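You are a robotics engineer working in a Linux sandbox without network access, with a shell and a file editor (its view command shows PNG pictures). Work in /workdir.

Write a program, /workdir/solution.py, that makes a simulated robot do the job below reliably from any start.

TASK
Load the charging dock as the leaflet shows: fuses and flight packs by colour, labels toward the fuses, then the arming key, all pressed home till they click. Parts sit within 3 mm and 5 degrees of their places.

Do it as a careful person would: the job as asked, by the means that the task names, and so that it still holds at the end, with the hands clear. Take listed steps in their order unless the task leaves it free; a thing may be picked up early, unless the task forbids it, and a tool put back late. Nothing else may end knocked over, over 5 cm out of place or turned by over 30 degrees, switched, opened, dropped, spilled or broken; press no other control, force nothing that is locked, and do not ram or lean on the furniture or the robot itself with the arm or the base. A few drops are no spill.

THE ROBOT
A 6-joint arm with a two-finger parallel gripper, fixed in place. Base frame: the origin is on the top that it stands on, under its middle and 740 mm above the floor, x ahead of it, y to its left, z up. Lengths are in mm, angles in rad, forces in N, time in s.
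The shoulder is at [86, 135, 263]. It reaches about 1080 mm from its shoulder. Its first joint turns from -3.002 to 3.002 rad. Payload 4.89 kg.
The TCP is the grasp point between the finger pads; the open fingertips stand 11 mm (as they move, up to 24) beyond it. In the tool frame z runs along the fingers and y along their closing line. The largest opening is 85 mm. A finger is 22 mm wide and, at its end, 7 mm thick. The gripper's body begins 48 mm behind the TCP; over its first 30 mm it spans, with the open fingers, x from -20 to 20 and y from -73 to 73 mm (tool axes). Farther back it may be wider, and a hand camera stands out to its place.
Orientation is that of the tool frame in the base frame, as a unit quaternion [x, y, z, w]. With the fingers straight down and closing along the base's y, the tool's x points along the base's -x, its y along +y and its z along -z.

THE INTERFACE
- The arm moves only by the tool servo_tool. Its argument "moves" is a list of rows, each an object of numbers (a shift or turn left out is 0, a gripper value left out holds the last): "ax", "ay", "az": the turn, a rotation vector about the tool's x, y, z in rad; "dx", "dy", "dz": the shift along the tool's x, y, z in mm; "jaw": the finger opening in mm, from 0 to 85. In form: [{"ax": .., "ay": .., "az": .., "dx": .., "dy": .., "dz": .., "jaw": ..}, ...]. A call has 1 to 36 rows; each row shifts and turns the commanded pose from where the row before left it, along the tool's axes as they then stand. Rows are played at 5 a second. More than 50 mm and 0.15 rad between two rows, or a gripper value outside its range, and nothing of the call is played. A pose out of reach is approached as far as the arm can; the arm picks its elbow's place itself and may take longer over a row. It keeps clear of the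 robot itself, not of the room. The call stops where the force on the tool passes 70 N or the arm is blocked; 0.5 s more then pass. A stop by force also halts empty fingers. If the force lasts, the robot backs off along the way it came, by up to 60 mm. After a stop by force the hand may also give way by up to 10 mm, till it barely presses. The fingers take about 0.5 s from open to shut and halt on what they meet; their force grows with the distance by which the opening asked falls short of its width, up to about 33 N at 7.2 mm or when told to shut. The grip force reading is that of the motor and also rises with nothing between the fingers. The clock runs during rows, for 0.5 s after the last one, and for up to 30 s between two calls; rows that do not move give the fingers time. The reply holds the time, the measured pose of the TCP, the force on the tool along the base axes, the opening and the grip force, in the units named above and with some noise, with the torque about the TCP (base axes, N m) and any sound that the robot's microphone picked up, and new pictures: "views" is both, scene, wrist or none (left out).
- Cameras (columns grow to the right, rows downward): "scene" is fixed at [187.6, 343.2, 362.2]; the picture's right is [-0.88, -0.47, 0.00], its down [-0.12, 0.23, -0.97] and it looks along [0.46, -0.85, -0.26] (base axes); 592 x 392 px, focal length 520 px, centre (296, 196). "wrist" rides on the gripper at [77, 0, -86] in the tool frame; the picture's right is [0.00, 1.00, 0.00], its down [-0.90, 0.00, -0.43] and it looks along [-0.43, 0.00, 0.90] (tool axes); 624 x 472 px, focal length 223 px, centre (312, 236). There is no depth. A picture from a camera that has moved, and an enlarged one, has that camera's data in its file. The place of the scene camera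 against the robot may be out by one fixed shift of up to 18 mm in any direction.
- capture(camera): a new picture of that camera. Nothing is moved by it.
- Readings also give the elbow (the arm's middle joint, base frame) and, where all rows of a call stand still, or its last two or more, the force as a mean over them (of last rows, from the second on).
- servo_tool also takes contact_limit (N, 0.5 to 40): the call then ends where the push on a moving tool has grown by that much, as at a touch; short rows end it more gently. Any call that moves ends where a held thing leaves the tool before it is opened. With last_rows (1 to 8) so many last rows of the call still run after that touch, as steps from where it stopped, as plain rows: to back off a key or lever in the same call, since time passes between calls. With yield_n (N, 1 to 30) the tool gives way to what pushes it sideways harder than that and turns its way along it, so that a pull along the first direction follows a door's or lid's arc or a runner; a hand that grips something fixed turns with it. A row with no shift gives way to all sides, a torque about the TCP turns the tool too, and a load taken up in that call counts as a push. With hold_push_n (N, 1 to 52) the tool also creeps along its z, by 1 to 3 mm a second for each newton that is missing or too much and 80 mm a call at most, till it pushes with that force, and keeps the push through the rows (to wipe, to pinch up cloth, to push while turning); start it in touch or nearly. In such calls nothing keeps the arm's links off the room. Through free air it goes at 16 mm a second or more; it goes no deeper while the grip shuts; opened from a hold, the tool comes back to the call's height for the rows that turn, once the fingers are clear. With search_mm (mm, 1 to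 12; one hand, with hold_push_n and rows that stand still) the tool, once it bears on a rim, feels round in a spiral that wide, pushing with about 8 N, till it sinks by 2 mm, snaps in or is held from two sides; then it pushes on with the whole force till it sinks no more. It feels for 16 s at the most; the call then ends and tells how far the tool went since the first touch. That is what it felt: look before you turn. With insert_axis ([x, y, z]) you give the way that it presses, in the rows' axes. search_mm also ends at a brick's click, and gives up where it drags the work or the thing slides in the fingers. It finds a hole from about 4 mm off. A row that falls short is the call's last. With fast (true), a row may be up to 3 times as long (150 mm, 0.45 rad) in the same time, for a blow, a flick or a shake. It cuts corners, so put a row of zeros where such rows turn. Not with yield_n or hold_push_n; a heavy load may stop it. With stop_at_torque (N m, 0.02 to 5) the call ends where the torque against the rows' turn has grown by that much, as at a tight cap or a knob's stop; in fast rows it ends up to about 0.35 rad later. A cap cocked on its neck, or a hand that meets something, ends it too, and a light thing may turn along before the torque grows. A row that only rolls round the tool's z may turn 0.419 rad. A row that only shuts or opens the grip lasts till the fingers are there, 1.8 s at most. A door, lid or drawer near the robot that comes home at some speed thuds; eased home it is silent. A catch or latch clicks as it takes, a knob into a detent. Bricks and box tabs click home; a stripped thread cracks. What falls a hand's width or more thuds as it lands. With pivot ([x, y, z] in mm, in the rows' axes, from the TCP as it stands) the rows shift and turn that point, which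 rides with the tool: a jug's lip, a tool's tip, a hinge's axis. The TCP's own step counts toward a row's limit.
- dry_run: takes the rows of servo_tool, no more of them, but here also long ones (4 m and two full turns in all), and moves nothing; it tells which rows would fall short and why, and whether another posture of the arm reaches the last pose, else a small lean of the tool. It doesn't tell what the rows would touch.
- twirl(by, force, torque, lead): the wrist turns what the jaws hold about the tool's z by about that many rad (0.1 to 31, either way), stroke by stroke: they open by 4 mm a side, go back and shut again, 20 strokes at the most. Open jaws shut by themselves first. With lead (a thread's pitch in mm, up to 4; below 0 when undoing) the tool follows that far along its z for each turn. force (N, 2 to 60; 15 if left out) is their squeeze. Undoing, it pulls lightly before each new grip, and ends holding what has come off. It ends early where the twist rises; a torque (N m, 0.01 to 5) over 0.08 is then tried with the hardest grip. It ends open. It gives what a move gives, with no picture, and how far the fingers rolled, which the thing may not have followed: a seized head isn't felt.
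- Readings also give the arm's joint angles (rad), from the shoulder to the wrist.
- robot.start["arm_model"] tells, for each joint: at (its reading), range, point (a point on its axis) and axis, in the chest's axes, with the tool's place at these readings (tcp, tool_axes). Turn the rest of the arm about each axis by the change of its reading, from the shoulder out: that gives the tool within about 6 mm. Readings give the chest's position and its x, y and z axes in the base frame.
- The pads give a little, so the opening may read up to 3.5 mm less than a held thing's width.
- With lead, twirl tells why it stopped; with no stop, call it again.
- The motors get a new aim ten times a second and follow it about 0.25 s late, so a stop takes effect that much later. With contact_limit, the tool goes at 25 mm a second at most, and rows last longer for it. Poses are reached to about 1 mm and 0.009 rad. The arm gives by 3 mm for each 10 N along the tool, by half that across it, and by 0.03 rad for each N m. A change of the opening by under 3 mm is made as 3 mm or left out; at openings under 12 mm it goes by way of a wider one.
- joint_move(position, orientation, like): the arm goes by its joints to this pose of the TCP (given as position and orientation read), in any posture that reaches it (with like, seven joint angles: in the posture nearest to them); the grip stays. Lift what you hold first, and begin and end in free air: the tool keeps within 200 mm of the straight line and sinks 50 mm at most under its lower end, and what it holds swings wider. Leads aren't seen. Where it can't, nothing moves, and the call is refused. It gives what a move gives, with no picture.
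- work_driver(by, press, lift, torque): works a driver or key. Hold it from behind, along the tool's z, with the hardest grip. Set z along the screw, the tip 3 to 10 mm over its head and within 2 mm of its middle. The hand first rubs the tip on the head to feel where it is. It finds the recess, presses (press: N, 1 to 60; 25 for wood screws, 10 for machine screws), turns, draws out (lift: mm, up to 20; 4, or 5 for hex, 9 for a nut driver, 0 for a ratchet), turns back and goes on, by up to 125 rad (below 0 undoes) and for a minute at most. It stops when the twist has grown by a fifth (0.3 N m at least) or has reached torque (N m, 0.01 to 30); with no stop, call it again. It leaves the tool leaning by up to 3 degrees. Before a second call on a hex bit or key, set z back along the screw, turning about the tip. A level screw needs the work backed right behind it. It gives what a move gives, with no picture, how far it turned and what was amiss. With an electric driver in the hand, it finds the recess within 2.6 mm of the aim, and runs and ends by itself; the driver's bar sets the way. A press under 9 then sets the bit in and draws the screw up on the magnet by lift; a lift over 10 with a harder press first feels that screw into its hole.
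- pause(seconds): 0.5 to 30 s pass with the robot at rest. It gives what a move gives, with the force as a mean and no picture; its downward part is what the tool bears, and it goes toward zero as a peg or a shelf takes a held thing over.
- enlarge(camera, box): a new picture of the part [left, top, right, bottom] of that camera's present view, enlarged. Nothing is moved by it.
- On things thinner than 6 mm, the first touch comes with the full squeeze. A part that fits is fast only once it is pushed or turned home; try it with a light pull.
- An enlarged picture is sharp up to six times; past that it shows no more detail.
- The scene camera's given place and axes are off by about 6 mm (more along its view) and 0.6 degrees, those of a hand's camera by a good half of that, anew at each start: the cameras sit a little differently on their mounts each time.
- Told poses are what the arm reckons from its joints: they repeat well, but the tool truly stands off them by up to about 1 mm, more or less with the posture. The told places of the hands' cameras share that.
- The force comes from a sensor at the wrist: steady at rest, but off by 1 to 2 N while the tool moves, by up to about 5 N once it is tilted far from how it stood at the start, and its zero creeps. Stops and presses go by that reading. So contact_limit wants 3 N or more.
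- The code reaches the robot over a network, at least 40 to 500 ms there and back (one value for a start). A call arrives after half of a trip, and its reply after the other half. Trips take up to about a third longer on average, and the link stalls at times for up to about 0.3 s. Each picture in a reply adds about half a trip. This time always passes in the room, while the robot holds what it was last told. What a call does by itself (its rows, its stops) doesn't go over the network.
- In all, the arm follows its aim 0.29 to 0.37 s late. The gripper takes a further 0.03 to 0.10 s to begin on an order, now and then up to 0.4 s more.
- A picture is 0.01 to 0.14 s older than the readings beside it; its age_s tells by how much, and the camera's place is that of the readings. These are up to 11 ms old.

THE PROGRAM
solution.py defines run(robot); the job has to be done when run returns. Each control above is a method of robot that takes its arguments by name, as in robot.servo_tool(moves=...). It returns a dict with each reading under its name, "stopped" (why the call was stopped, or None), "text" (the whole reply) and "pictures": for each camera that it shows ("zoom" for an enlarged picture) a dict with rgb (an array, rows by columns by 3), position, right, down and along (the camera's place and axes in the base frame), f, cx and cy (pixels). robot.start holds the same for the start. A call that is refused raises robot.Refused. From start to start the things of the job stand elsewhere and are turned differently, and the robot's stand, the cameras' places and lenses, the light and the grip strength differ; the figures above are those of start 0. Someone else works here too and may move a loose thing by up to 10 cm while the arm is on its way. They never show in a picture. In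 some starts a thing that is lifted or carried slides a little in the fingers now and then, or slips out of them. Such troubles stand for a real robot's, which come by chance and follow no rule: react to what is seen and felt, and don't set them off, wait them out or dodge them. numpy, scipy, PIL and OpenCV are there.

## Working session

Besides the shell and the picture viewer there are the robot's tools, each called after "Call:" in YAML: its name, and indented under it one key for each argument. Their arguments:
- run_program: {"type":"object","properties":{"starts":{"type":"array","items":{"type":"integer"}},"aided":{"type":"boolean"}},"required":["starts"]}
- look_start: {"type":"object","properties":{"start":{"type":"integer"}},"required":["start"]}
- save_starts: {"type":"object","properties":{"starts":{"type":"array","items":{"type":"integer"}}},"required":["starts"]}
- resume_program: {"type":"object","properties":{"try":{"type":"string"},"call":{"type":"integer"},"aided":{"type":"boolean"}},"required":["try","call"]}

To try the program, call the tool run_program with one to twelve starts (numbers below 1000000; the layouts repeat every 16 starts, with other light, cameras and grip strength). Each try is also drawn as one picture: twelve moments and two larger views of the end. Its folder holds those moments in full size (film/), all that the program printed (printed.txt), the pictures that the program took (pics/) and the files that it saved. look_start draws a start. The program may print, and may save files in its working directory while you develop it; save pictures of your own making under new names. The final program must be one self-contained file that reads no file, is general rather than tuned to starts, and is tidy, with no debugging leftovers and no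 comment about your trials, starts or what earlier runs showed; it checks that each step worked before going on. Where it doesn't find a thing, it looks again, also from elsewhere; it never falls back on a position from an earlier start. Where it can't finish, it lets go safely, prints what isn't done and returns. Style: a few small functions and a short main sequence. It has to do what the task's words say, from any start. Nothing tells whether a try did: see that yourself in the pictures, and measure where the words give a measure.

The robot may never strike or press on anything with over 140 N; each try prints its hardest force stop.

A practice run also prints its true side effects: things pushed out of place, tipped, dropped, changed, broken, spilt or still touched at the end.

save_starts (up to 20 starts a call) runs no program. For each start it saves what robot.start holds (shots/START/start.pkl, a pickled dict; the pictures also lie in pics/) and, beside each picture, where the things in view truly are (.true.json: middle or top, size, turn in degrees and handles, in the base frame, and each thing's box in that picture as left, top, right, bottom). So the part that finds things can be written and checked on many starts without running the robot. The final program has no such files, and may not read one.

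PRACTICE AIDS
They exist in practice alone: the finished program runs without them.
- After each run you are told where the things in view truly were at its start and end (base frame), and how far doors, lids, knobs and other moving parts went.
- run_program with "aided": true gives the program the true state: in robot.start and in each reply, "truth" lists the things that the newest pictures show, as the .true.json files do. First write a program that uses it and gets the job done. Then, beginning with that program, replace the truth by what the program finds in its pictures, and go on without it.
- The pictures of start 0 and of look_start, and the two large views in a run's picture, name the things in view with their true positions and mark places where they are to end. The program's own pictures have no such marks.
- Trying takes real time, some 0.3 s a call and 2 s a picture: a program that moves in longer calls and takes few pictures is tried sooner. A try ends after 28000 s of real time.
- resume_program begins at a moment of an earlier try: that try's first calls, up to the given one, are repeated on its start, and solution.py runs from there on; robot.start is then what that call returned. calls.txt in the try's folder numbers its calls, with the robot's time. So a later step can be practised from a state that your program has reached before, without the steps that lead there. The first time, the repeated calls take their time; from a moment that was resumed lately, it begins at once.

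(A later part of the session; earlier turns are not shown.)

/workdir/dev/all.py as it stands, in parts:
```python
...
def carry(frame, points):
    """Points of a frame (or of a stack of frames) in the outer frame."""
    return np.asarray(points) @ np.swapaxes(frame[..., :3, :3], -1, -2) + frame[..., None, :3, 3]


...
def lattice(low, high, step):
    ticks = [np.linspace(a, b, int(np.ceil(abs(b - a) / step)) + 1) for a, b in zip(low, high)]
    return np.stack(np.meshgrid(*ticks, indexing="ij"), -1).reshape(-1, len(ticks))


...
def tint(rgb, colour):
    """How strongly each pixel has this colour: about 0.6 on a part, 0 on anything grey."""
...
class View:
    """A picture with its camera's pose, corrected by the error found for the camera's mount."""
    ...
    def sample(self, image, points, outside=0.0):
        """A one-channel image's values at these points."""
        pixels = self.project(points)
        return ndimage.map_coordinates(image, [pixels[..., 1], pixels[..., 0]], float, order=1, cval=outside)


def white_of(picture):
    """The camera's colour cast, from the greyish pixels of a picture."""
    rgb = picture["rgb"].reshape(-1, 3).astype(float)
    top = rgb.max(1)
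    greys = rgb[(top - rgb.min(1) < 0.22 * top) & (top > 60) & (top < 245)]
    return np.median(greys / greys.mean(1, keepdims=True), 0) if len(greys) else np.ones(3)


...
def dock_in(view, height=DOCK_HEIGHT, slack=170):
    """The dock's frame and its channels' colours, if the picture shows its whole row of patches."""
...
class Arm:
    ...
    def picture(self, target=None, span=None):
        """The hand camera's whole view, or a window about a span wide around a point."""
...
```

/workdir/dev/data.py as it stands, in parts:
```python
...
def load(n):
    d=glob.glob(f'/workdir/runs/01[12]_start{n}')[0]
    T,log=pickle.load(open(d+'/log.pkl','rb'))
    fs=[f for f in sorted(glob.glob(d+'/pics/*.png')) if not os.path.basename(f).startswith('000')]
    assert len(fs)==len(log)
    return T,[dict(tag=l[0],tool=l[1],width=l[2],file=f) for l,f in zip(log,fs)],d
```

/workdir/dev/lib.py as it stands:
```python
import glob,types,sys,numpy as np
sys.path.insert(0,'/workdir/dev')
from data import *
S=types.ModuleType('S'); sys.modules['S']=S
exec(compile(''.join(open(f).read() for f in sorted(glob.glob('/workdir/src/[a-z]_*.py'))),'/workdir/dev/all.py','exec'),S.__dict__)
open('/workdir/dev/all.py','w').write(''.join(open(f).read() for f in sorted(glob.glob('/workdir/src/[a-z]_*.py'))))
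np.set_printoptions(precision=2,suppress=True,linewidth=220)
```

Call:
run_program:
  starts: [48,49,53,54,55,56,57,58,59,60,62,63]
  aided: true

```text
start 48: the program ran to its end; ended at 1463 s after 838 calls; force stops 0; side effects: none; picture: runs/017_start48/film.png
truly, at the start (base frame, mm): charging dock middle [464.0, -521.0, 22.0], turned 142.0 degrees; blue fuse middle [330.0, -391.0, 3.0], turned -58.0 degrees; blue flight pack middle [616.0, -617.0, 29.0], turned 84.0 degrees; red fuse middle [581.0, -292.0, 6.0], turned -135.0 degrees; red flight pack middle [581.0, -374.0, 29.0], turned 80.0 degrees; yellow fuse middle [506.0, -200.0, 3.0], turned 135.0 degrees; yellow flight pack middle [726.0, -539.0, 29.0], turned -12.0 degrees; red fuse middle [425.0, -248.0, 11.0], turned 89.0 degrees; red flight pack middle [601.0, -430.0, 29.0], turned -170.0 degrees; blue fuse middle [552.0, -249.0, 3.0], turned 107.0 degrees; blue flight pack middle [604.0, -327.0, 29.0], turned -13.0 degrees; yellow fuse middle [511.0, -318.0, 11.0], turned 20.0 degrees; yellow flight pack middle [655.0, -500.0, 29.0], turned -146.0 degrees; arming key middle [392.0, -322.0, 21.0], turned -152.0 degrees; dock leaflet middle [252.0, -628.0, 133.0], turned 134.0 degrees; folded teal t-shirt middle [281.0, -190.0, 31.0], turned 136.0 degrees
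truly, at the end (base frame, mm): charging dock middle [465.0, -521.0, 22.0], turned 142.0 degrees; blue fuse middle [567.0, -561.0, 47.0], turned -39.0 degrees; blue flight pack middle [531.0, -607.0, 51.0], turned 142.0 degrees; red fuse middle [482.0, -494.0, 46.0], turned -38.0 degrees; red flight pack middle [502.0, -584.0, 51.0], turned 141.0 degrees; yellow fuse middle [511.0, -517.0, 47.0], turned -39.0 degrees; yellow flight pack middle [390.0, -495.0, 51.0], turned 141.0 degrees; red fuse middle [539.0, -539.0, 47.0], turned -39.0 degrees; red flight pack middle [446.0, -540.0, 51.0], turned 141.0 degrees; blue fuse middle [454.0, -472.0, 47.0], turned -39.0 degrees; blue flight pack middle [418.0, -517.0, 52.0], turned 142.0 degrees; yellow fuse middle [426.0, -449.0, 46.0], turned -38.0 degrees; yellow flight pack middle [474.0, -562.0, 51.0], turned 142.0 degrees; arming key middle [361.0, -472.0, 43.0], turned 142.0 degrees; dock leaflet middle [252.0, -628.0, 133.0], turned 134.0 degrees; folded teal t-shirt middle [281.0, -190.0, 31.0], turned 136.0 degrees
Trying again for the red fuse of channel 4: the fingers did not close on the blue fuse as they should (0.0 mm).
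The dock is loaded.

start 49: the program ran to its end; ended at 1157 s after 660 calls; force stops 0; side effects: none; picture: runs/017_start49/film.png
truly, at the start (base frame, mm): charging dock middle [557.0, -360.0, 22.0], turned 132.0 degrees; blue fuse middle [564.0, -190.0, 3.0], turned -97.0 degrees; blue flight pack middle [769.0, -337.0, 29.0], turned -62.0 degrees; red fuse middle [639.0, -171.0, 11.0], turned 169.0 degrees; red flight pack middle [666.0, -278.0, 29.0], turned 63.0 degrees; yellow fuse middle [584.0, 13.0, 3.0], turned -158.0 degrees; yellow flight pack middle [791.0, -410.0, 29.0], turned -84.0 degrees; red fuse middle [565.0, -128.0, 19.0], turned 135.0 degrees; red flight pack middle [707.0, -229.0, 29.0], turned -14.0 degrees; blue fuse middle [634.0, -76.0, 11.0], turned -65.0 degrees; blue flight pack middle [777.0, -232.0, 29.0], turned -114.0 degrees; yellow fuse middle [609.0, -263.0, 3.0], turned 114.0 degrees; yellow flight pack middle [708.0, -331.0, 29.0], turned -114.0 degrees; arming key middle [454.0, -230.0, 21.0], turned -157.0 degrees; folded teal t-shirt middle [422.0, -49.0, 31.0], turned 136.0 degrees; folded teal t-shirt middle [414.0, -46.0, 10.0], turned 134.0 degrees
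truly, at the end (base frame, mm): charging dock middle [557.0, -360.0, 22.0], turned 132.0 degrees; blue fuse middle [554.0, -309.0, 47.0], turned -48.0 degrees; blue flight pack middle [511.0, -348.0, 51.0], turned 133.0 degrees; red fuse middle [578.0, -336.0, 47.0], turned -48.0 degrees; red flight pack middle [583.0, -428.0, 51.0], turned 132.0 degrees; yellow fuse middle [603.0, -363.0, 47.0], turned -47.0 degrees; yellow flight pack middle [487.0, -321.0, 51.0], turned 132.0 degrees; red fuse middle [627.0, -390.0, 46.0], turned 132.0 degrees; red flight pack middle [535.0, -375.0, 51.0], turned 132.0 degrees; blue fuse middle [651.0, -416.0, 47.0], turned -47.0 degrees; blue flight pack middle [607.0, -455.0, 51.0], turned 133.0 degrees; yellow fuse middle [531.0, -283.0, 47.0], turned -48.0 degrees; yellow flight pack middle [559.0, -402.0, 51.0], turned 132.0 degrees; arming key middle [462.0, -294.0, 43.0], turned 132.0 degrees; dock leaflet middle [413.0, -539.0, 133.0], turned 134.0 degrees; folded teal t-shirt middle [422.0, -49.0, 31.0], turned 136.0 degrees
The dock is loaded.

start 53: the program ran to its end; ended at 1295 s after 719 calls; force stops 0; side effects: none; picture: runs/017_start53/film.png
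truly, at the start (base frame, mm): charging dock middle [729.0, -70.0, 22.0], turned -180.0 degrees; blue fuse middle [554.0, 27.0, 6.0], turned -15.0 degrees; blue flight pack middle [858.0, 49.0, 29.0], turned -171.0 degrees; red fuse middle [620.0, 121.0, 11.0], turned -112.0 degrees; red flight pack middle [731.0, 47.0, 29.0], turned -136.0 degrees; yellow fuse middle [530.0, 155.0, 3.0], turned -176.0 degrees; yellow flight pack middle [836.0, 145.0, 29.0], turned -139.0 degrees; red fuse middle [521.0, 101.0, 11.0], turned 107.0 degrees; red flight pack middle [781.0, 148.0, 29.0], turned 10.0 degrees; blue fuse middle [634.0, 171.0, 3.0], turned -29.0 degrees; blue flight pack middle [709.0, 160.0, 29.0], turned 177.0 degrees; yellow fuse middle [687.0, 91.0, 10.0], turned 102.0 degrees; yellow flight pack middle [780.0, 54.0, 29.0], turned -180.0 degrees; arming key middle [529.0, -53.0, 21.0], turned -109.0 degrees
truly, at the end (base frame, mm): charging dock middle [729.0, -70.0, 22.0], turned 180.0 degrees; blue fuse middle [834.0, -38.0, 47.0], turned 1.0 degrees; blue flight pack middle [689.0, -96.0, 51.0], turned 180.0 degrees; red fuse middle [726.0, -38.0, 46.0], turned -179.0 degrees; red flight pack middle [797.0, -96.0, 51.0], turned 180.0 degrees; yellow fuse middle [762.0, -38.0, 46.0], turned 0.0 degrees; yellow flight pack middle [653.0, -96.0, 51.0], turned 180.0 degrees; red fuse middle [798.0, -38.0, 46.0], turned 0.0 degrees; red flight pack middle [725.0, -96.0, 51.0], turned 179.0 degrees; blue fuse middle [689.0, -38.0, 46.0], turned 0.0 degrees; blue flight pack middle [834.0, -96.0, 51.0], turned 179.0 degrees; yellow fuse middle [654.0, -38.0, 47.0], turned 1.0 degrees; yellow flight pack middle [762.0, -96.0, 51.0], turned -180.0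 degrees; arming key middle [617.0, -96.0, 43.0], turned 0.0 degrees; dock leaflet middle [731.0, -301.0, 133.0], turned 177.0 degrees; folded teal t-shirt middle [383.0, 15.0, 31.0], turned -179.0 degrees
Trying again for the yellow fuse of channel 6: the yellow fuse is not where it was put.
The dock is loaded.

start 54: the program ran to its end; ended at 79 s after 30 calls; force stops 0; side effects: none; picture: runs/017_start54/film.png
truly, at the start (base frame, mm): charging dock middle [780.0, -175.0, 22.0], turned -2.0 degrees; blue fuse middle [617.0, 10.0, 11.0], turned 9.0 degrees; blue flight pack middle [934.0, -1.0, 29.0], turned -157.0 degrees; red fuse middle [744.0, 62.0, 3.0], turned -94.0 degrees; red flight pack middle [721.0, 1.0, 29.0], turned -15.0 degrees; yellow fuse middle [527.0, 70.0, 3.0], turned 123.0 degrees; yellow flight pack middle [878.0, 3.0, 29.0], turned 76.0 degrees; red fuse middle [583.0, -125.0, 3.0], turned 75.0 degrees; red flight pack middle [887.0, 87.0, 29.0], turned 136.0 degrees; blue fuse middle [676.0, 78.0, 3.0], turned -151.0 degrees; blue flight pack middle [809.0, 19.0, 29.0], turned -134.0 degrees; yellow fuse middle [628.0, -32.0, 11.0], turned 57.0 degrees; yellow flight pack middle [768.0, -74.0, 29.0], turned -124.0 degrees; arming key middle [498.0, -261.0, 21.0], turned -132.0 degrees
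truly, at the end (base frame, mm): charging dock middle [780.0, -175.0, 22.0], turned -2.0 degrees; blue fuse middle [617.0, 10.0, 11.0], turned 9.0 degrees; blue flight pack middle [934.0, -1.0, 29.0], turned -157.0 degrees; red fuse middle [744.0, 62.0, 3.0], turned -94.0 degrees; red flight pack middle [721.0, 1.0, 29.0], turned -15.0 degrees; yellow fuse middle [527.0, 70.0, 3.0], turned 123.0 degrees; yellow flight pack middle [878.0, 3.0, 29.0], turned 76.0 degrees; red fuse middle [583.0, -125.0, 3.0], turned 75.0 degrees; red flight pack middle [887.0, 87.0, 29.0], turned 136.0 degrees; blue fuse middle [676.0, 78.0, 3.0], turned -151.0 degrees; blue flight pack middle [809.0, 19.0, 29.0], turned -134.0 degrees; yellow fuse middle [628.0, -32.0, 11.0], turned 57.0 degrees; yellow flight pack middle [768.0, -74.0, 29.0], turned -124.0 degrees; arming key middle [498.0, -261.0, 21.0], turned -132.0 degrees; dock leaflet middle [697.0, -417.0, 133.0], turned 171.0 degrees
Stopped, as the dock is nowhere to be seen. Not home: all parts.

start 55: the program ran to its end; ended at 1429 s after 817 calls; force stops 0; side effects: none; picture: runs/017_start55/film.png
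truly, at the start (base frame, mm): charging dock middle [1009.0, -201.0, -38.0], turned -77.0 degrees; blue fuse middle [880.0, -264.0, -57.0], turned 10.0 degrees; blue flight pack middle [929.0, -18.0, -31.0], turned 51.0 degrees; red fuse middle [799.0, -219.0, -54.0], turned -177.0 degrees; red flight pack middle [818.0, -88.0, -31.0], turned -11.0 degrees; yellow fuse middle [795.0, -331.0, -49.0], turned -114.0 degrees; yellow flight pack middle [761.0, -6.0, -31.0], turned -69.0 degrees; red fuse middle [891.0, -356.0, -57.0], turned 111.0 degrees; red flight pack middle [815.0, -174.0, -31.0], turned 27.0 degrees; blue fuse middle [839.0, -331.0, -49.0], turned -153.0 degrees; blue flight pack middle [755.0, -162.0, -31.0], turned 127.0 degrees; yellow fuse middle [854.0, -219.0, -54.0], turned 175.0 degrees; yellow flight pack middle [878.0, -78.0, -31.0], turned 4.0 degrees; arming key middle [1003.0, -370.0, -39.0], turned 175.0 degrees
truly, at the end (base frame, mm): charging dock middle [1008.0, -201.0, -38.0], turned -78.0 degrees; blue fuse middle [985.0, -247.0, -14.0], turned 102.0 degrees; blue flight pack middle [1041.0, -233.0, -9.0], turned -78.0 degrees; red fuse middle [977.0, -211.0, -13.0], turned 103.0 degrees; red flight pack middle [1019.0, -128.0, -9.0], turned -78.0 degrees; yellow fuse middle [993.0, -282.0, -14.0], turned 102.0 degrees; yellow flight pack middle [1026.0, -163.0, -9.0], turned -77.0 degrees; red fuse middle [962.0, -141.0, -13.0], turned 102.0 degrees; red flight pack middle [1034.0, -199.0, -9.0], turned -78.0 degrees; blue fuse middle [955.0, -106.0, -13.0], turned -78.0 degrees; blue flight pack middle [1011.0, -93.0, -9.0], turned -78.0 degrees; yellow fuse middle [970.0, -176.0, -13.0], turned 102.0 degrees; yellow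 flight pack middle [1049.0, -269.0, -9.0], turned -78.0 degrees; arming key middle [1057.0, -305.0, -17.0], turned 103.0 degrees; folded teal t-shirt middle [885.0, -517.0, -29.0], turned -89.0 degrees; folded teal t-shirt middle [889.0, -524.0, -50.0], turned -91.0 degrees
Trying again for the arming key: there is no room for the fingers.
The dock is loaded.

start 56: the program ran to its end; ended at 1264 s after 807 calls; force stops 0; side effects: none; picture: runs/017_start56/film.png
truly, at the start (base frame, mm): charging dock middle [719.0, -128.0, 22.0], turned -178.0 degrees; blue fuse middle [547.0, -33.0, 3.0], turned 47.0 degrees; blue flight pack middle [929.0, -56.0, 29.0], turned -108.0 degrees; red fuse middle [676.0, 164.0, 3.0], turned -22.0 degrees; red flight pack middle [698.0, 81.0, 29.0], turned -125.0 degrees; yellow fuse middle [520.0, 179.0, 3.0], turned -179.0 degrees; yellow flight pack middle [907.0, 153.0, 29.0], turned -169.0 degrees; red fuse middle [604.0, -11.0, 3.0], turned 149.0 degrees; red flight pack middle [918.0, 22.0, 29.0], turned 150.0 degrees; blue fuse middle [606.0, 169.0, 3.0], turned -12.0 degrees; blue flight pack middle [769.0, 158.0, 29.0], turned -85.0 degrees; yellow fuse middle [653.0, 27.0, 6.0], turned -9.0 degrees; yellow flight pack middle [823.0, 33.0, 29.0], turned 119.0 degrees; arming key middle [547.0, -89.0, 21.0], turned -154.0 degrees; folded teal t-shirt middle [383.0, 15.0, 31.0], turned -179.0 degrees; folded teal t-shirt middle [376.0, 11.0, 10.0], turned 179.0 degrees
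truly, at the end (base frame, mm): charging dock middle [718.0, -127.0, 22.0], turned -178.0 degrees; blue fuse middle [679.0, -96.0, 47.0], turned 1.0 degrees; blue flight pack middle [824.0, -150.0, 51.0], turned -178.0 degrees; red fuse middle [714.0, -95.0, 46.0], turned 2.0 degrees; red flight pack middle [716.0, -153.0, 51.0], turned -178.0 degrees; yellow fuse middle [751.0, -94.0, 47.0], turned 1.0 degrees; yellow flight pack middle [752.0, -152.0, 51.0], turned -179.0 degrees; red fuse middle [787.0, -93.0, 47.0], turned 1.0 degrees; red flight pack middle [788.0, -151.0, 51.0], turned -178.0 degrees; blue fuse middle [823.0, -92.0, 47.0], turned 2.0 degrees; blue flight pack middle [680.0, -154.0, 51.0], turned -178.0 degrees; yellow fuse middle [643.0, -97.0, 46.0], turned 2.0 degrees; yellow flight pack middle [644.0, -155.0, 52.0], turned -178.0 degrees; arming key middle [607.0, -156.0, 43.0], turned -178.0 degrees; dock leaflet middle [711.0, -342.0, 133.0], turned 173.0 degrees; folded teal t-shirt middle [383.0, 15.0, 31.0], turned -179.0 degrees
Trying again for the red fuse of channel 4: the red fuse slid in the fingers.
Trying again for the red pack of channel 4: the part slipped from the fingers.
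The dock is loaded.

start 57: the program ran to its end; ended at 1465 s after 852 calls; force stops 0; side effects: none; picture: runs/017_start57/film.png
truly, at the start (base frame, mm): charging dock middle [1000.0, -130.0, -38.0], turned 93.0 degrees; blue fuse middle [814.0, -261.0, -49.0], turned -50.0 degrees; blue flight pack middle [811.0, 5.0, -31.0], turned 84.0 degrees; red fuse middle [734.0, -188.0, -57.0], turned -102.0 degrees; red flight pack middle [837.0, -180.0, -31.0], turned -138.0 degrees; yellow fuse middle [798.0, -381.0, -49.0], turned 8.0 degrees; yellow flight pack middle [774.0, 56.0, -31.0], turned 92.0 degrees; red fuse middle [840.0, -360.0, -41.0], turned -90.0 degrees; red flight pack middle [747.0, -128.0, -31.0], turned 13.0 degrees; blue fuse middle [757.0, -295.0, -49.0], turned 175.0 degrees; blue flight pack middle [830.0, -51.0, -31.0], turned -68.0 degrees; yellow fuse middle [840.0, -250.0, -41.0], turned -90.0 degrees; yellow flight pack middle [860.0, -115.0, -31.0], turned 59.0 degrees; arming key middle [987.0, -298.0, -39.0], turned -28.0 degrees; spare clockwise propeller middle [274.0, 248.0, 7.0], turned -2.0 degrees; spare clockwise propeller middle [270.0, 292.0, 7.0], turned 4.0 degrees
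truly, at the end (base frame, mm): charging dock middle [1000.0, -130.0, -38.0], turned 93.0 degrees; blue fuse middle [1037.0, -233.0, -14.0], turned 92.0 degrees; blue flight pack middle [979.0, -236.0, -9.0], turned 93.0 degrees; red fuse middle [1032.0, -126.0, -14.0], turned 93.0 degrees; red flight pack middle [974.0, -128.0, -9.0], turned 93.0 degrees; yellow fuse middle [1029.0, -53.0, -14.0], turned 92.0 degrees; yellow flight pack middle [925.0, 10.0, -45.0], turned 129.0 degrees; red fuse middle [1036.0, -197.0, -14.0], turned -87.0 degrees; red flight pack middle [977.0, -200.0, -9.0], turned 93.0 degrees; blue fuse middle [1031.0, -90.0, -14.0], turned 93.0 degrees; blue flight pack middle [973.0, -92.0, -9.0], turned 93.0 degrees; yellow fuse middle [1034.0, -162.0, -14.0], turned -87.0 degrees; yellow flight pack middle [976.0, -164.0, -9.0], turned 93.0 degrees; arming key middle [910.0, -289.0, -39.0], turned -30.0 degrees; dock leaflet middle [1233.0, -184.0, 73.0], turned -97.0 degrees; folded teal t-shirt middle [885.0, -517.0, -29.0], turned -89.0 degrees
Trying again for the yellow pack of channel 3: the part slipped from the fingers.
Trying again for the yellow pack of channel 6: no yellow pack can be taken.
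Trying again for the yellow pack of channel 6: no yellow pack can be taken.
Trying again for the yellow pack of channel 6: no yellow pack can be taken.
Trying again for the yellow pack of channel 6: no yellow pack can be taken.
Trying again for the yellow pack of channel 6: no yellow pack can be taken.
Trying again for the yellow pack of channel 6: no yellow pack can be taken.
Trying again for the yellow pack of channel 6: no yellow pack can be taken.
Stopped, as no yellow pack can be taken. Not home: the yellow pack of channel 6, the arming key.

start 58: the program ran to its end; ended at 1206 s after 674 calls; force stops 0; side effects: none; picture: runs/017_start58/film.png
truly, at the start (base frame, mm): charging dock middle [787.0, -62.0, 22.0], turned -1.0 degrees; blue fuse middle [637.0, 86.0, 11.0], turned -77.0 degrees; blue flight pack middle [984.0, -23.0, 29.0], turned -42.0 degrees; red fuse middle [757.0, 143.0, 3.0], turned 3.0 degrees; red flight pack middle [786.0, 92.0, 29.0], turned -105.0 degrees; yellow fuse middle [578.0, 229.0, 3.0], turned -54.0 degrees; yellow flight pack middle [950.0, 136.0, 29.0], turned 92.0 degrees; red fuse middle [608.0, 97.0, 11.0], turned 146.0 degrees; red flight pack middle [900.0, 227.0, 29.0], turned -81.0 degrees; blue fuse middle [655.0, 188.0, 11.0], turned -177.0 degrees; blue flight pack middle [849.0, 117.0, 29.0], turned 108.0 degrees; yellow fuse middle [724.0, 71.0, 3.0], turned -121.0 degrees; yellow flight pack middle [854.0, 65.0, 29.0], turned 107.0 degrees; arming key middle [616.0, -81.0, 21.0], turned 155.0 degrees; folded teal t-shirt middle [433.0, 65.0, 31.0], turned -179.0 degrees; folded teal t-shirt middle [426.0, 61.0, 10.0], turned 179.0 degrees
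truly, at the end (base frame, mm): charging dock middle [787.0, -62.0, 22.0], turned -1.0 degrees; blue fuse middle [826.0, -95.0, 46.0], turned -1.0 degrees; blue flight pack middle [683.0, -34.0, 51.0], turned -1.0 degrees; red fuse middle [718.0, -93.0, 47.0], turned -1.0 degrees; red flight pack middle [791.0, -37.0, 51.0], turned -1.0 degrees; yellow fuse middle [753.0, -94.0, 47.0], turned -1.0 degrees; yellow flight pack middle [754.0, -36.0, 51.0], turned -1.0 degrees; red fuse middle [790.0, -94.0, 47.0], turned -1.0 degrees; red flight pack middle [719.0, -35.0, 51.0], turned -2.0 degrees; blue fuse middle [681.0, -92.0, 47.0], turned -1.0 degrees; blue flight pack middle [827.0, -37.0, 51.0], turned -1.0 degrees; yellow fuse middle [862.0, -96.0, 46.0], turned -1.0 degrees; yellow flight pack middle [862.0, -38.0, 51.0], turned -1.0 degrees; arming key middle [900.0, -39.0, 43.0], turned 178.0 degrees; dock leaflet middle [807.0, -266.0, 133.0], turned -176.0 degrees; folded teal t-shirt middle [433.0, 65.0, 31.0], turned -179.0 degrees
The dock is loaded.

start 59: the program ran to its end; ended at 1562 s after 977 calls; force stops 0; side effects: none; picture: runs/017_start59/film.png
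truly, at the start (base frame, mm): charging dock middle [529.0, -452.0, 22.0], turned 135.0 degrees; blue fuse middle [529.0, -199.0, 11.0], turned -104.0 degrees; blue flight pack middle [744.0, -466.0, 29.0], turned -63.0 degrees; red fuse middle [680.0, -217.0, 3.0], turned -153.0 degrees; red flight pack middle [634.0, -304.0, 29.0], turned -20.0 degrees; yellow fuse middle [553.0, -80.0, 3.0], turned 172.0 degrees; yellow flight pack middle [818.0, -416.0, 29.0], turned 64.0 degrees; red fuse middle [482.0, -235.0, 3.0], turned -135.0 degrees; red flight pack middle [701.0, -312.0, 29.0], turned -24.0 degrees; blue fuse middle [602.0, -162.0, 3.0], turned 150.0 degrees; blue flight pack middle [577.0, -343.0, 29.0], turned -85.0 degrees; yellow fuse middle [462.0, -290.0, 3.0], turned 65.0 degrees; yellow flight pack middle [676.0, -399.0, 29.0], turned -168.0 degrees; arming key middle [419.0, -336.0, 21.0], turned -170.0 degrees; folded teal t-shirt middle [352.0, -119.0, 31.0], turned 136.0 degrees; folded teal t-shirt middle [344.0, -116.0, 10.0], turned 134.0 degrees
truly, at the end (base frame, mm): charging dock middle [529.0, -452.0, 22.0], turned 135.0 degrees; blue fuse middle [524.0, -402.0, 46.0], turned -45.0 degrees; blue flight pack middle [483.0, -442.0, 51.0], turned 135.0 degrees; red fuse middle [600.0, -478.0, 47.0], turned -45.0 degrees; red flight pack middle [559.0, -519.0, 51.0], turned 135.0 degrees; yellow fuse middle [499.0, -376.0, 47.0], turned -46.0 degrees; yellow flight pack middle [457.0, -417.0, 51.0], turned 135.0 degrees; red fuse middle [549.0, -427.0, 47.0], turned -45.0 degrees; red flight pack middle [508.0, -468.0, 51.0], turned 134.0 degrees; blue fuse middle [626.0, -504.0, 47.0], turned -46.0 degrees; blue flight pack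 middle [584.0, -545.0, 51.0], turned 135.0 degrees; yellow fuse middle [575.0, -453.0, 47.0], turned -45.0 degrees; yellow flight pack middle [534.0, -493.0, 51.0], turned 135.0 degrees; arming key middle [431.0, -391.0, 43.0], turned 135.0 degrees; dock leaflet middle [313.0, -569.0, 133.0], turned 142.0 degrees; folded teal t-shirt middle [352.0, -119.0, 31.0], turned 136.0 degrees
Trying again for the red fuse of channel 4: no red fuse can be taken.
The dock is loaded.

start 60: the program ran to its end; ended at 1411 s after 738 calls; force stops 0; side effects: none; picture: runs/017_start60/film.png
truly, at the start (base frame, mm): charging dock middle [298.0, -591.0, 22.0], turned 132.0 degrees; blue fuse middle [367.0, -384.0, 11.0], turned 21.0 degrees; blue flight pack middle [419.0, -730.0, 29.0], turned 56.0 degrees; red fuse middle [403.0, -375.0, 19.0], turned 135.0 degrees; red flight pack middle [392.0, -527.0, 29.0], turned 56.0 degrees; yellow fuse middle [313.0, -211.0, 3.0], turned -49.0 degrees; yellow flight pack middle [523.0, -657.0, 29.0], turned -139.0 degrees; red fuse middle [294.0, -393.0, 7.0], turned -42.0 degrees; red flight pack middle [495.0, -524.0, 29.0], turned -123.0 degrees; blue fuse middle [422.0, -338.0, 3.0], turned -152.0 degrees; blue flight pack middle [498.0, -412.0, 29.0], turned 90.0 degrees; yellow fuse middle [361.0, -417.0, 19.0], turned 135.0 degrees; yellow flight pack middle [440.0, -501.0, 29.0], turned 24.0 degrees; arming key middle [171.0, -458.0, 21.0], turned -145.0 degrees; dock leaflet middle [56.0, -658.0, 133.0], turned 146.0 degrees; folded teal t-shirt middle [140.0, -261.0, 31.0], turned 136.0 degrees
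truly, at the end (base frame, mm): charging dock middle [325.0, -605.0, 22.0], turned 133.0 degrees; blue fuse middle [420.0, -661.0, 47.0], turned -47.0 degrees; blue flight pack middle [279.0, -594.0, 51.0], turned 133.0 degrees; red fuse middle [395.0, -634.0, 46.0], turned 133.0 degrees; red flight pack middle [352.0, -673.0, 51.0], turned 133.0 degrees; yellow fuse middle [298.0, -528.0, 47.0], turned -47.0 degrees; yellow flight pack middle [255.0, -567.0, 51.0], turned 133.0 degrees; red fuse middle [347.0, -581.0, 47.0], turned -47.0 degrees; red flight pack middle [304.0, -620.0, 51.0], turned 133.0 degrees; blue fuse middle [322.0, -554.0, 46.0], turned -47.0 degrees; blue flight pack middle [377.0, -700.0, 51.0], turned 132.0 degrees; yellow fuse middle [371.0, -608.0, 46.0], turned 133.0 degrees; yellow flight pack middle [328.0, -647.0, 51.0], turned 133.0 degrees; arming key middle [230.0, -540.0, 43.0], turned -47.0 degrees; dock leaflet middle [56.0, -658.0, 133.0], turned 146.0 degrees; folded teal t-shirt middle [146.0, -268.0, 28.0], turned 139.0 degrees
The dock is loaded.

start 62: the program ran to its end; ended at 1266 s after 696 calls; force stops 0; side effects: none; picture: runs/017_start62/film.png
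truly, at the start (base frame, mm): charging dock middle [986.0, -175.0, -38.0], turned -88.0 degrees; blue fuse middle [813.0, -283.0, -49.0], turned 0.0 degrees; blue flight pack middle [886.0, -185.0, -31.0], turned 140.0 degrees; red fuse middle [748.0, -205.0, -57.0], turned -120.0 degrees; red flight pack middle [827.0, -164.0, -31.0], turned -49.0 degrees; yellow fuse middle [713.0, -438.0, -57.0], turned -63.0 degrees; yellow flight pack middle [886.0, 27.0, -31.0], turned 143.0 degrees; red fuse middle [796.0, -344.0, -49.0], turned -80.0 degrees; red flight pack middle [799.0, -33.0, -31.0], turned -48.0 degrees; blue fuse middle [780.0, -305.0, -41.0], turned -90.0 degrees; blue flight pack middle [844.0, -83.0, -31.0], turned -24.0 degrees; yellow fuse middle [881.0, -292.0, -57.0], turned -7.0 degrees; yellow flight pack middle [968.0, -3.0, -31.0], turned -19.0 degrees; arming key middle [925.0, -375.0, -39.0], turned 84.0 degrees; duster middle [239.0, 20.0, 4.0], its own corners [[164.0, -74.0, 1.0], [333.0, -63.0, 1.0], [320.0, 116.0, 1.0], [157.0, 103.0, 1.0]], 95% lying open
truly, at the end (base frame, mm): charging dock middle [985.0, -175.0, -38.0], turned -88.0 degrees; blue fuse middle [954.0, -214.0, -14.0], turned 92.0 degrees; blue flight pack middle [1012.0, -212.0, -9.0], turned -88.0 degrees; red fuse middle [951.0, -106.0, -13.0], turned 91.0 degrees; red flight pack middle [1011.0, -177.0, -9.0], turned -88.0 degrees; yellow flight pack middle [1013.0, -249.0, -9.0], turned -88.0 degrees; red fuse middle [953.0, -179.0, -14.0], turned 92.0 degrees; red flight pack middle [1009.0, -105.0, -9.0], turned -89.0 degrees; blue fuse middle [950.0, -71.0, -14.0], turned -88.0 degrees; blue flight pack middle [1008.0, -69.0, -9.0], turned -88.0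 degrees; yellow fuse middle [955.0, -251.0, -14.0], turned 92.0 degrees; yellow flight pack middle [1010.0, -141.0, -9.0], turned -88.0 degrees; arming key middle [1014.0, -286.0, -17.0], turned 92.0 degrees; folded teal t-shirt middle [885.0, -517.0, -29.0], turned -89.0 degrees; dock leaflet middle [1241.0, -192.0, 73.0], turned -88.0 degrees; folded teal t-shirt middle [889.0, -524.0, -50.0], turned -91.0 degrees
The dock is loaded.

start 63: the program ran to its end; ended at 1142 s after 734 calls; force stops 0; side effects: none; picture: runs/017_start63/film.png
truly, at the start (base frame, mm): charging dock middle [805.0, -201.0, 22.0], turned -176.0 degrees; blue fuse middle [714.0, -51.0, 11.0], turned -118.0 degrees; blue flight pack middle [1052.0, -107.0, 29.0], turned -132.0 degrees; red fuse middle [829.0, 57.0, 3.0], turned -38.0 degrees; red flight pack middle [899.0, -105.0, 29.0], turned 101.0 degrees; yellow fuse middle [649.0, -1.0, 11.0], turned 71.0 degrees; yellow flight pack middle [895.0, -33.0, 29.0], turned -156.0 degrees; red fuse middle [705.0, 1.0, 11.0], turned 150.0 degrees; red flight pack middle [994.0, -36.0, 29.0], turned -108.0 degrees; blue fuse middle [649.0, 70.0, 3.0], turned -16.0 degrees; blue flight pack middle [997.0, 25.0, 29.0], turned 129.0 degrees; yellow fuse middle [773.0, -15.0, 11.0], turned 45.0 degrees; yellow flight pack middle [835.0, -42.0, 29.0], turned 83.0 degrees; arming key middle [708.0, -102.0, 21.0], turned -31.0 degrees; folded teal t-shirt middle [483.0, -85.0, 31.0], turned -179.0 degrees; folded teal t-shirt middle [476.0, -89.0, 10.0], turned 179.0 degrees
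truly, at the end (base frame, mm): charging dock middle [805.0, -201.0, 22.0], turned -176.0 degrees; blue fuse middle [764.0, -172.0, 46.0], turned 3.0 degrees; blue flight pack middle [768.0, -230.0, 51.0], turned -176.0 degrees; red fuse middle [872.0, -165.0, 46.0], turned 4.0 degrees; red flight pack middle [876.0, -222.0, 51.0], turned -176.0 degrees; yellow fuse middle [836.0, -167.0, 46.0], turned 4.0 degrees; yellow flight pack middle [840.0, -225.0, 51.0], turned -176.0 degrees; red fuse middle [800.0, -169.0, 46.0], turned 4.0 degrees; red flight pack middle [804.0, -227.0, 51.0], turned -176.0 degrees; blue fuse middle [908.0, -162.0, 46.0], turned 4.0 degrees; blue flight pack middle [912.0, -220.0, 51.0], turned -176.0 degrees; yellow fuse middle [728.0, -174.0, 46.0], turned 4.0 degrees; yellow flight pack middle [732.0, -232.0, 51.0], turned -177.0 degrees; arming key middle [695.0, -235.0, 43.0], turned 4.0 degrees; dock leaflet middle [845.0, -424.0, 133.0], turned -180.0 degrees; folded teal t-shirt middle [483.0, -85.0, 31.0], turned -179.0 degrees
The dock is loaded.
```

```bash
cd /workdir; cat runs/017_start54/log.txt; ls runs/017_start54/pics | head -40 | tr '\n' ' '; cat dev/tile.py
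```

```text
board score 0.0
board score 0.02
board score 0.05
board score 0.07
board score 0.0
board score 0.07
board score 0.01
board score 0.05
board score 0.0
board score 0.12
board score 0.08
000_scene.json 000_scene.png 000_wrist.json 000_wrist.png 002_wrist.json 002_wrist.png 005_wrist.json 005_wrist.png 008_wrist.json 008_wrist.png 010_wrist.json 010_wrist.png 013_wrist.json 013_wrist.png 016_wrist.json 016_wrist.png 019_wrist.json 019_wrist.png 021_wrist.json 021_wrist.png 024_wrist.json 024_wrist.png 027_wrist.json 027_wrist.png 029_wrist.json 029_wrist.png 032_wrist.json 032_wrist.png 035_wrist.json 035_wrist.png 037_wrist.json 037_wrist.png 040_wrist.json 040_wrist.png import sys,cv2,numpy as np,os
out=sys.argv[1]; n=int(sys.argv[2]); sc=float(sys.argv[3]); fs=sys.argv[4:]
ims=[]
for f in fs:
    im=cv2.imread(f); im=cv2.resize(im,(int(624*sc),int(472*sc)),interpolation=cv2.INTER_AREA if sc<1 else cv2.INTER_CUBIC)
    cv2.putText(im,os.path.basename(f)[:-4],(3,14),0,0.5,(255,0,255),1); ims.append(im)
while len(ims)%n: ims.append(np.zeros_like(ims[0]))
cv2.imwrite(out,np.vstack([np.hstack(ims[i:i+n]) for i in range(0,len(ims),n)]))
```

View /workdir/runs/017_start54/film.png

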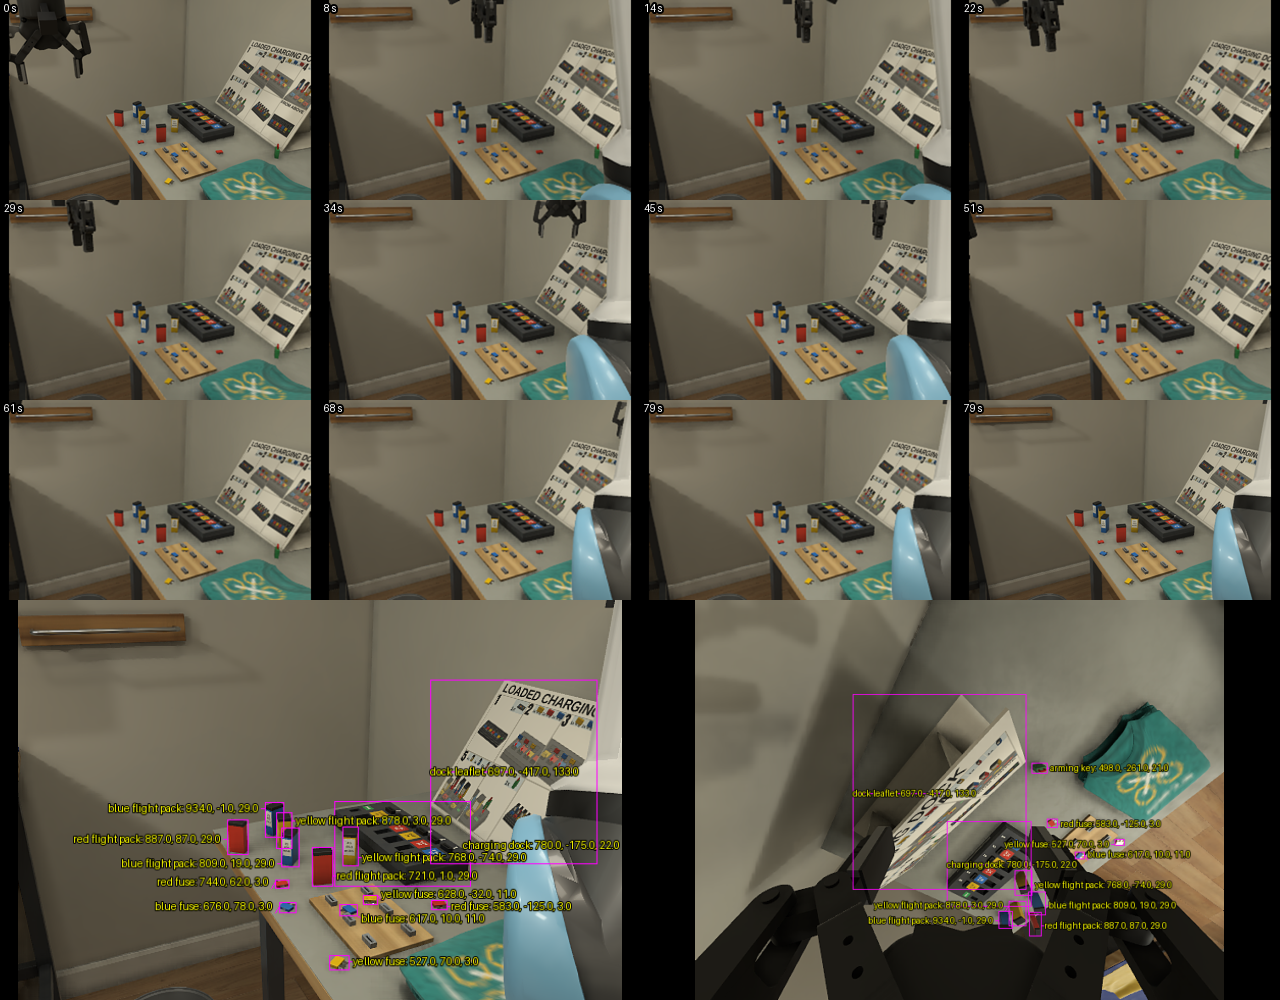

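```bash
cd /workdir && cat dev/data.py | head -40; cat > dev/t23.py <<'E'
from lib import *
import json,cv2
def pic(f):
    j=json.load(open(f[:-4]+'.json')); j['rgb']=cv2.imread(f)[...,::-1]; return j
d='/workdir/runs/017_start54/pics/'
fs=sorted(glob.glob(d+'*wrist.png'))
ws=[S.white_of(pic(f)) for f in fs]; print(np.array(ws)[:8])
rows=[]
for f in fs[1:4]:
    v=S.View(pic(f),np.median(ws[:3],0)); w=np.uint8(v.tint('wood')*255)
    rows.append(np.vstack([pic(f)['rgb'],np.dstack([w]*3)]))
cv2.imwrite('/tmp/m.png',cv2.resize(np.hstack(rows)[...,::-1],None,fx=0.75,fy=0.75,interpolation=cv2.INTER_AREA))
E
cd dev; python3 t23.py
```

```text
import pickle,json,glob,os,sys,numpy as np,cv2
sys.path.insert(0,'/workdir')
def pic(path):
    j=json.load(open(path[:-4]+'.json')); j['rgb']=cv2.imread(path)[...,::-1].copy(); return j
def load(n):
    d=glob.glob(f'/workdir/runs/01[12]_start{n}')[0]
    T,log=pickle.load(open(d+'/log.pkl','rb'))
    fs=[f for f in sorted(glob.glob(d+'/pics/*.png')) if not os.path.basename(f).startswith('000')]
    assert len(fs)==len(log)
    return T,[dict(tag=l[0],tool=l[1],width=l[2],file=f) for l,f in zip(log,fs)],d
[[1.09 1.01 0.9 ]
 [1.1  1.   0.89]
 [1.1  1.01 0.89]
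 [1.1  1.01 0.89]
 [1.09 0.99 0.91]
 [1.1  1.01 0.89]
 [1.02 0.99 0.96]
 [1.1  1.01 0.89]]
```

View /tmp/m.png

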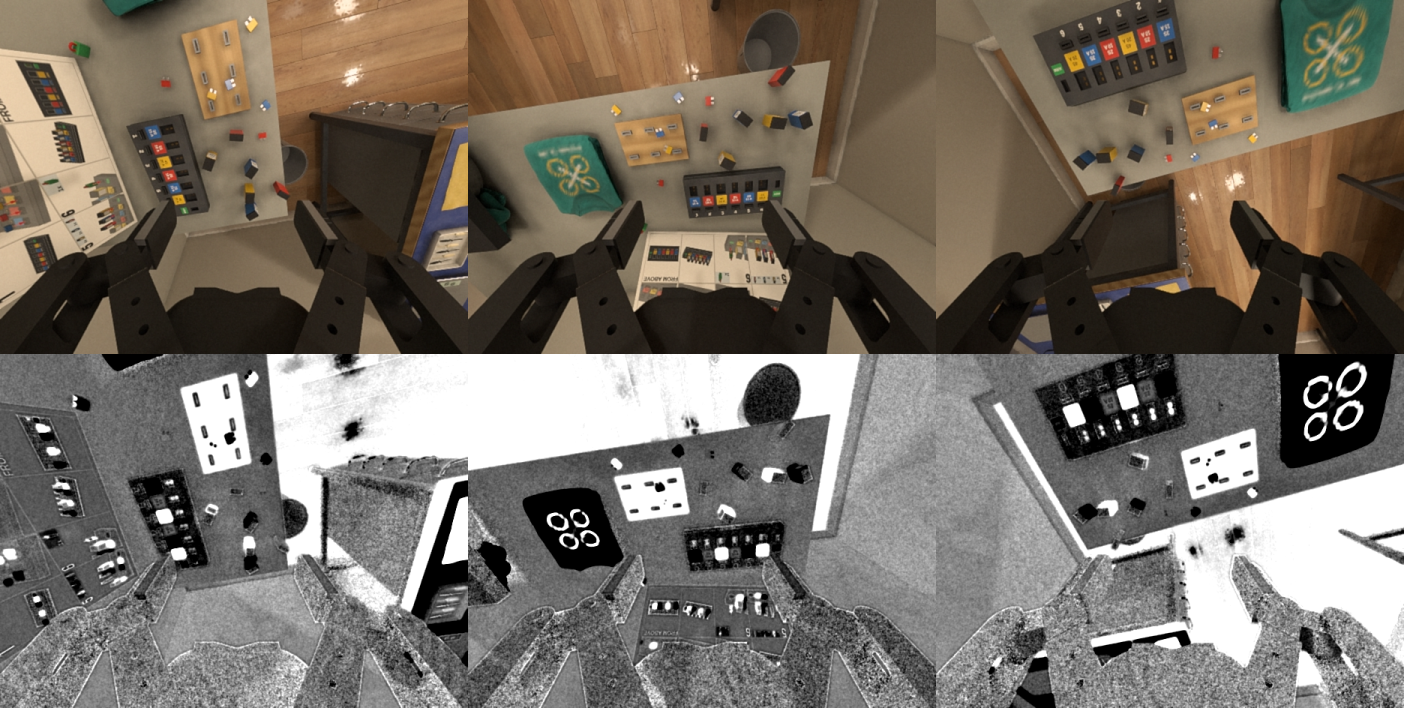

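```bash
cd /workdir && cat > dev/t24.py <<'E'
from lib import *
import json,cv2,os
def white2(picture):
    rgb = picture["rgb"][::2, ::2].reshape(-1, 3).astype(float)
    rgb, white = rgb[(rgb.max(1) > 60) & (rgb.max(1) < 245)], np.ones(3)
    for spread in (0.25, 0.2, 0.15, 0.15, 0.1):
        greys = rgb[np.ptp(rgb / white, axis=1) < spread * (rgb / white).max(1)]
        white = np.median(greys / greys.mean(1, keepdims=True), 0) if len(greys) else white
    return white
for d in sorted(glob.glob('/workdir/runs/01[257]_start*')):
    fs=sorted(glob.glob(d+'/pics/*wrist.png'),key=lambda f:int(os.path.basename(f).split('_')[0]))[:12]
    P=[pic(f) for f in fs]
    o=[]
    for wf in (S.white_of,white2):
        ws=[wf(p) for p in P]
        for n in (2,12):
            w=np.median(ws[:n],0)
            v=S.View(P[1],w); f=S.dock_in(v)
            if not f: o.append('nodock'); continue
            z=f[0][2,3]-36; pts=S.lattice((-170,-75,-36),(170,75,-36),5); pts=pts[(abs(pts[:,0])>140)|(abs(pts[:,1])>70)]
            pts=S.carry(f[0],pts); c=np.nanmedian([v.sample(v.rgb[...,i],pts,np.nan) for i in range(3)],1)
            o.append('%5.2f/%5.2f'%((min(c[:2])-c[2])/(c.max()+20),(c[0]-c[1])/(c.max()+20)))
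    print(d[-11:],w,o)
E
cd dev; python3 t24.py
```

```text
012_start24 [1.01 1.02 0.97] ['-0.00/-0.00', ' 0.00/-0.00', '-0.00/-0.00', ' 0.00/-0.00']
012_start25 [1.03 1.02 0.95] ['-0.06/-0.03', '-0.01/-0.01', '-0.06/-0.03', '-0.01/-0.01']
012_start26 [1.07 1.02 0.91] ['-0.00/-0.01', '-0.00/-0.01', '-0.01/-0.02', '-0.00/-0.01']
012_start27 [1.04 1.02 0.94] [' 0.01/-0.01', ' 0.01/-0.00', ' 0.01/-0.00', ' 0.02/-0.00']
012_start28 [1.08 1.02 0.9 ] ['-0.00/-0.01', '-0.01/-0.01', '-0.01/-0.01', '-0.01/-0.01']
012_start29 [1.02 1.03 0.96] ['-0.00/-0.01', ' 0.00/-0.00', ' 0.00/-0.00', ' 0.01/-0.00']
012_start30 [1.01 1.02 0.96] ['-0.05/-0.03', ' 0.00/-0.00', '-0.05/-0.02', ' 0.00/-0.00']
012_start31 [1.01 1.03 0.96] [' 0.00/-0.00', ' 0.01/-0.00', ' 0.00/-0.00', ' 0.01/-0.00']
015_start34 [1.1  1.01 0.89] [' 0.00/ 0.00', ' 0.00/ 0.00', '-0.01/-0.00', ' 0.00/ 0.00']
015_start35 [1.02 1.03 0.95] ['-0.05/-0.03', '-0.00/-0.01', '-0.05/-0.03', '-0.00/-0.01']
015_start36 [1.05 1.03 0.92] [' 0.02/ 0.00', ' 0.02/ 0.00', ' 0.02/ 0.00', ' 0.02/ 0.00']
015_start45 [1.01 1.02 0.96] [' 0.01/-0.00', ' 0.01/ 0.00', ' 0.01/-0.00', ' 0.01/ 0.00']
017_start48 [1.04 1.02 0.94] [' 0.00/-0.01', ' 0.01/-0.00', ' 0.00/-0.01', ' 0.01/-0.00']
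017_start49 [1.06 1.02 0.92] ['-0.00/-0.01', ' 0.00/-0.00', '-0.00/-0.01', ' 0.00/-0.00']
017_start53 [1.09 1.02 0.88] [' 0.01/-0.00', ' 0.01/-0.00', '-0.01/-0.01', ' 0.00/-0.00']
017_start54 [1.14 1.02 0.84] [' 0.06/ 0.01', ' 0.06/ 0.01', '-0.01/-0.01', '-0.01/-0.01']
017_start55 [1.06 1.02 0.91] ['-0.01/-0.01', '-0.01/-0.01', '-0.05/-0.03', '-0.01/-0.01']
017_start56 [1.05 1.03 0.91] ['-0.01/-0.01', '-0.01/-0.01', '-0.01/-0.01', '-0.01/-0.01']
017_start57 [1.06 1.02 0.93] ['-0.05/-0.02', '-0.01/-0.01', '-0.05/-0.03', '-0.01/-0.01']
017_start58 [1.06 1.01 0.93] ['-0.01/-0.01', '-0.00/-0.00', '-0.01/-0.01', '-0.00/-0.00']
017_start59 [1.   1.02 0.97] [' 0.00/-0.02', ' 0.01/-0.01', ' 0.00/-0.02', ' 0.01/-0.01']
017_start60 [1.06 1.04 0.91] ['-0.00/-0.01', ' 0.01/-0.00', '-0.01/-0.01', ' 0.00/-0.00']
017_start62 [0.98 1.02 0.99] ['-0.05/-0.02', ' 0.00/ 0.00', '-0.04/-0.02', ' 0.00/ 0.00']
017_start63 [1.02 1.03 0.94] [' 0.00/-0.00', ' 0.00/-0.00', ' 0.00/-0.00', ' 0.00/-0.00']
```

```bash
cd /workdir && cat > dev/t24.py <<'E'
from lib import *
import json,cv2,os
def white2(picture,sp):
    rgb = picture["rgb"][::2, ::2].reshape(-1, 3).astype(float)
    rgb, white = rgb[(rgb.max(1) > 60) & (rgb.max(1) < 245)], np.ones(3)
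    for spread in sp:
        greys = rgb[np.ptp(rgb / white, axis=1) < spread * (rgb / white).max(1)]
        white = np.median(greys / greys.mean(1, keepdims=True), 0) if len(greys) else white
    return white
for sp in ((0.25, 0.2, 0.15, 0.15, 0.1),(0.3,0.25,0.2,0.15,0.15),(0.35,0.25,0.2,0.15,0.15),(0.22,)*5,(0.3,0.22,0.22,0.22,0.22)):
  res=[]
  for d in sorted(glob.glob('/workdir/runs/01[257]_start*')):
    fs=sorted(glob.glob(d+'/pics/*wrist.png'),key=lambda f:int(os.path.basename(f).split('_')[0]))[:12]
    P=[pic(f) for f in fs]
    ref=np.median([white2(p,(0.25, 0.2, 0.15, 0.15, 0.1)) for p in P],0)
    o=[]
    for cast in (0.9,1,1.1):
        g=np.array([cast,1,1/cast]); Q=[dict(rgb=(p['rgb']*g).clip(0,255)) for p in P]
        ws=[white2(q,sp) for q in Q]
        for n in (2,12):
            w=np.median(ws[:n],0)/g/ref; o.append(w[0]/w[2]-1)
    res.append(o)
  res=np.array(res); print(sp,'\n',res.min(0),'\n',res.max(0))
E
cd dev; python3 t24.py
```

```text
(0.25, 0.2, 0.15, 0.15, 0.1) 
 [-0.01 -0.   -0.01  0.   -0.48 -0.47] 
 [0.06 0.   0.06 0.   0.06 0.  ]
(0.3, 0.25, 0.2, 0.15, 0.15) 
 [-0.   -0.   -0.   -0.   -0.48 -0.47] 
 [0.21 0.   0.06 0.   0.06 0.  ]
(0.35, 0.25, 0.2, 0.15, 0.15) 
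 [-0.   -0.   -0.   -0.   -0.29 -0.28] 
 [0.32 0.   0.06 0.   0.06 0.  ]
(0.22, 0.22, 0.22, 0.22, 0.22) 
 [ 0.   -0.    0.    0.   -0.48 -0.47] 
 [0.07 0.01 0.07 0.01 0.07 0.01]
(0.3, 0.22, 0.22, 0.22, 0.22) 
 [ 0.   -0.    0.    0.   -0.48 -0.47] 
 [0.22 0.01 0.07 0.01 0.07 0.01]
```

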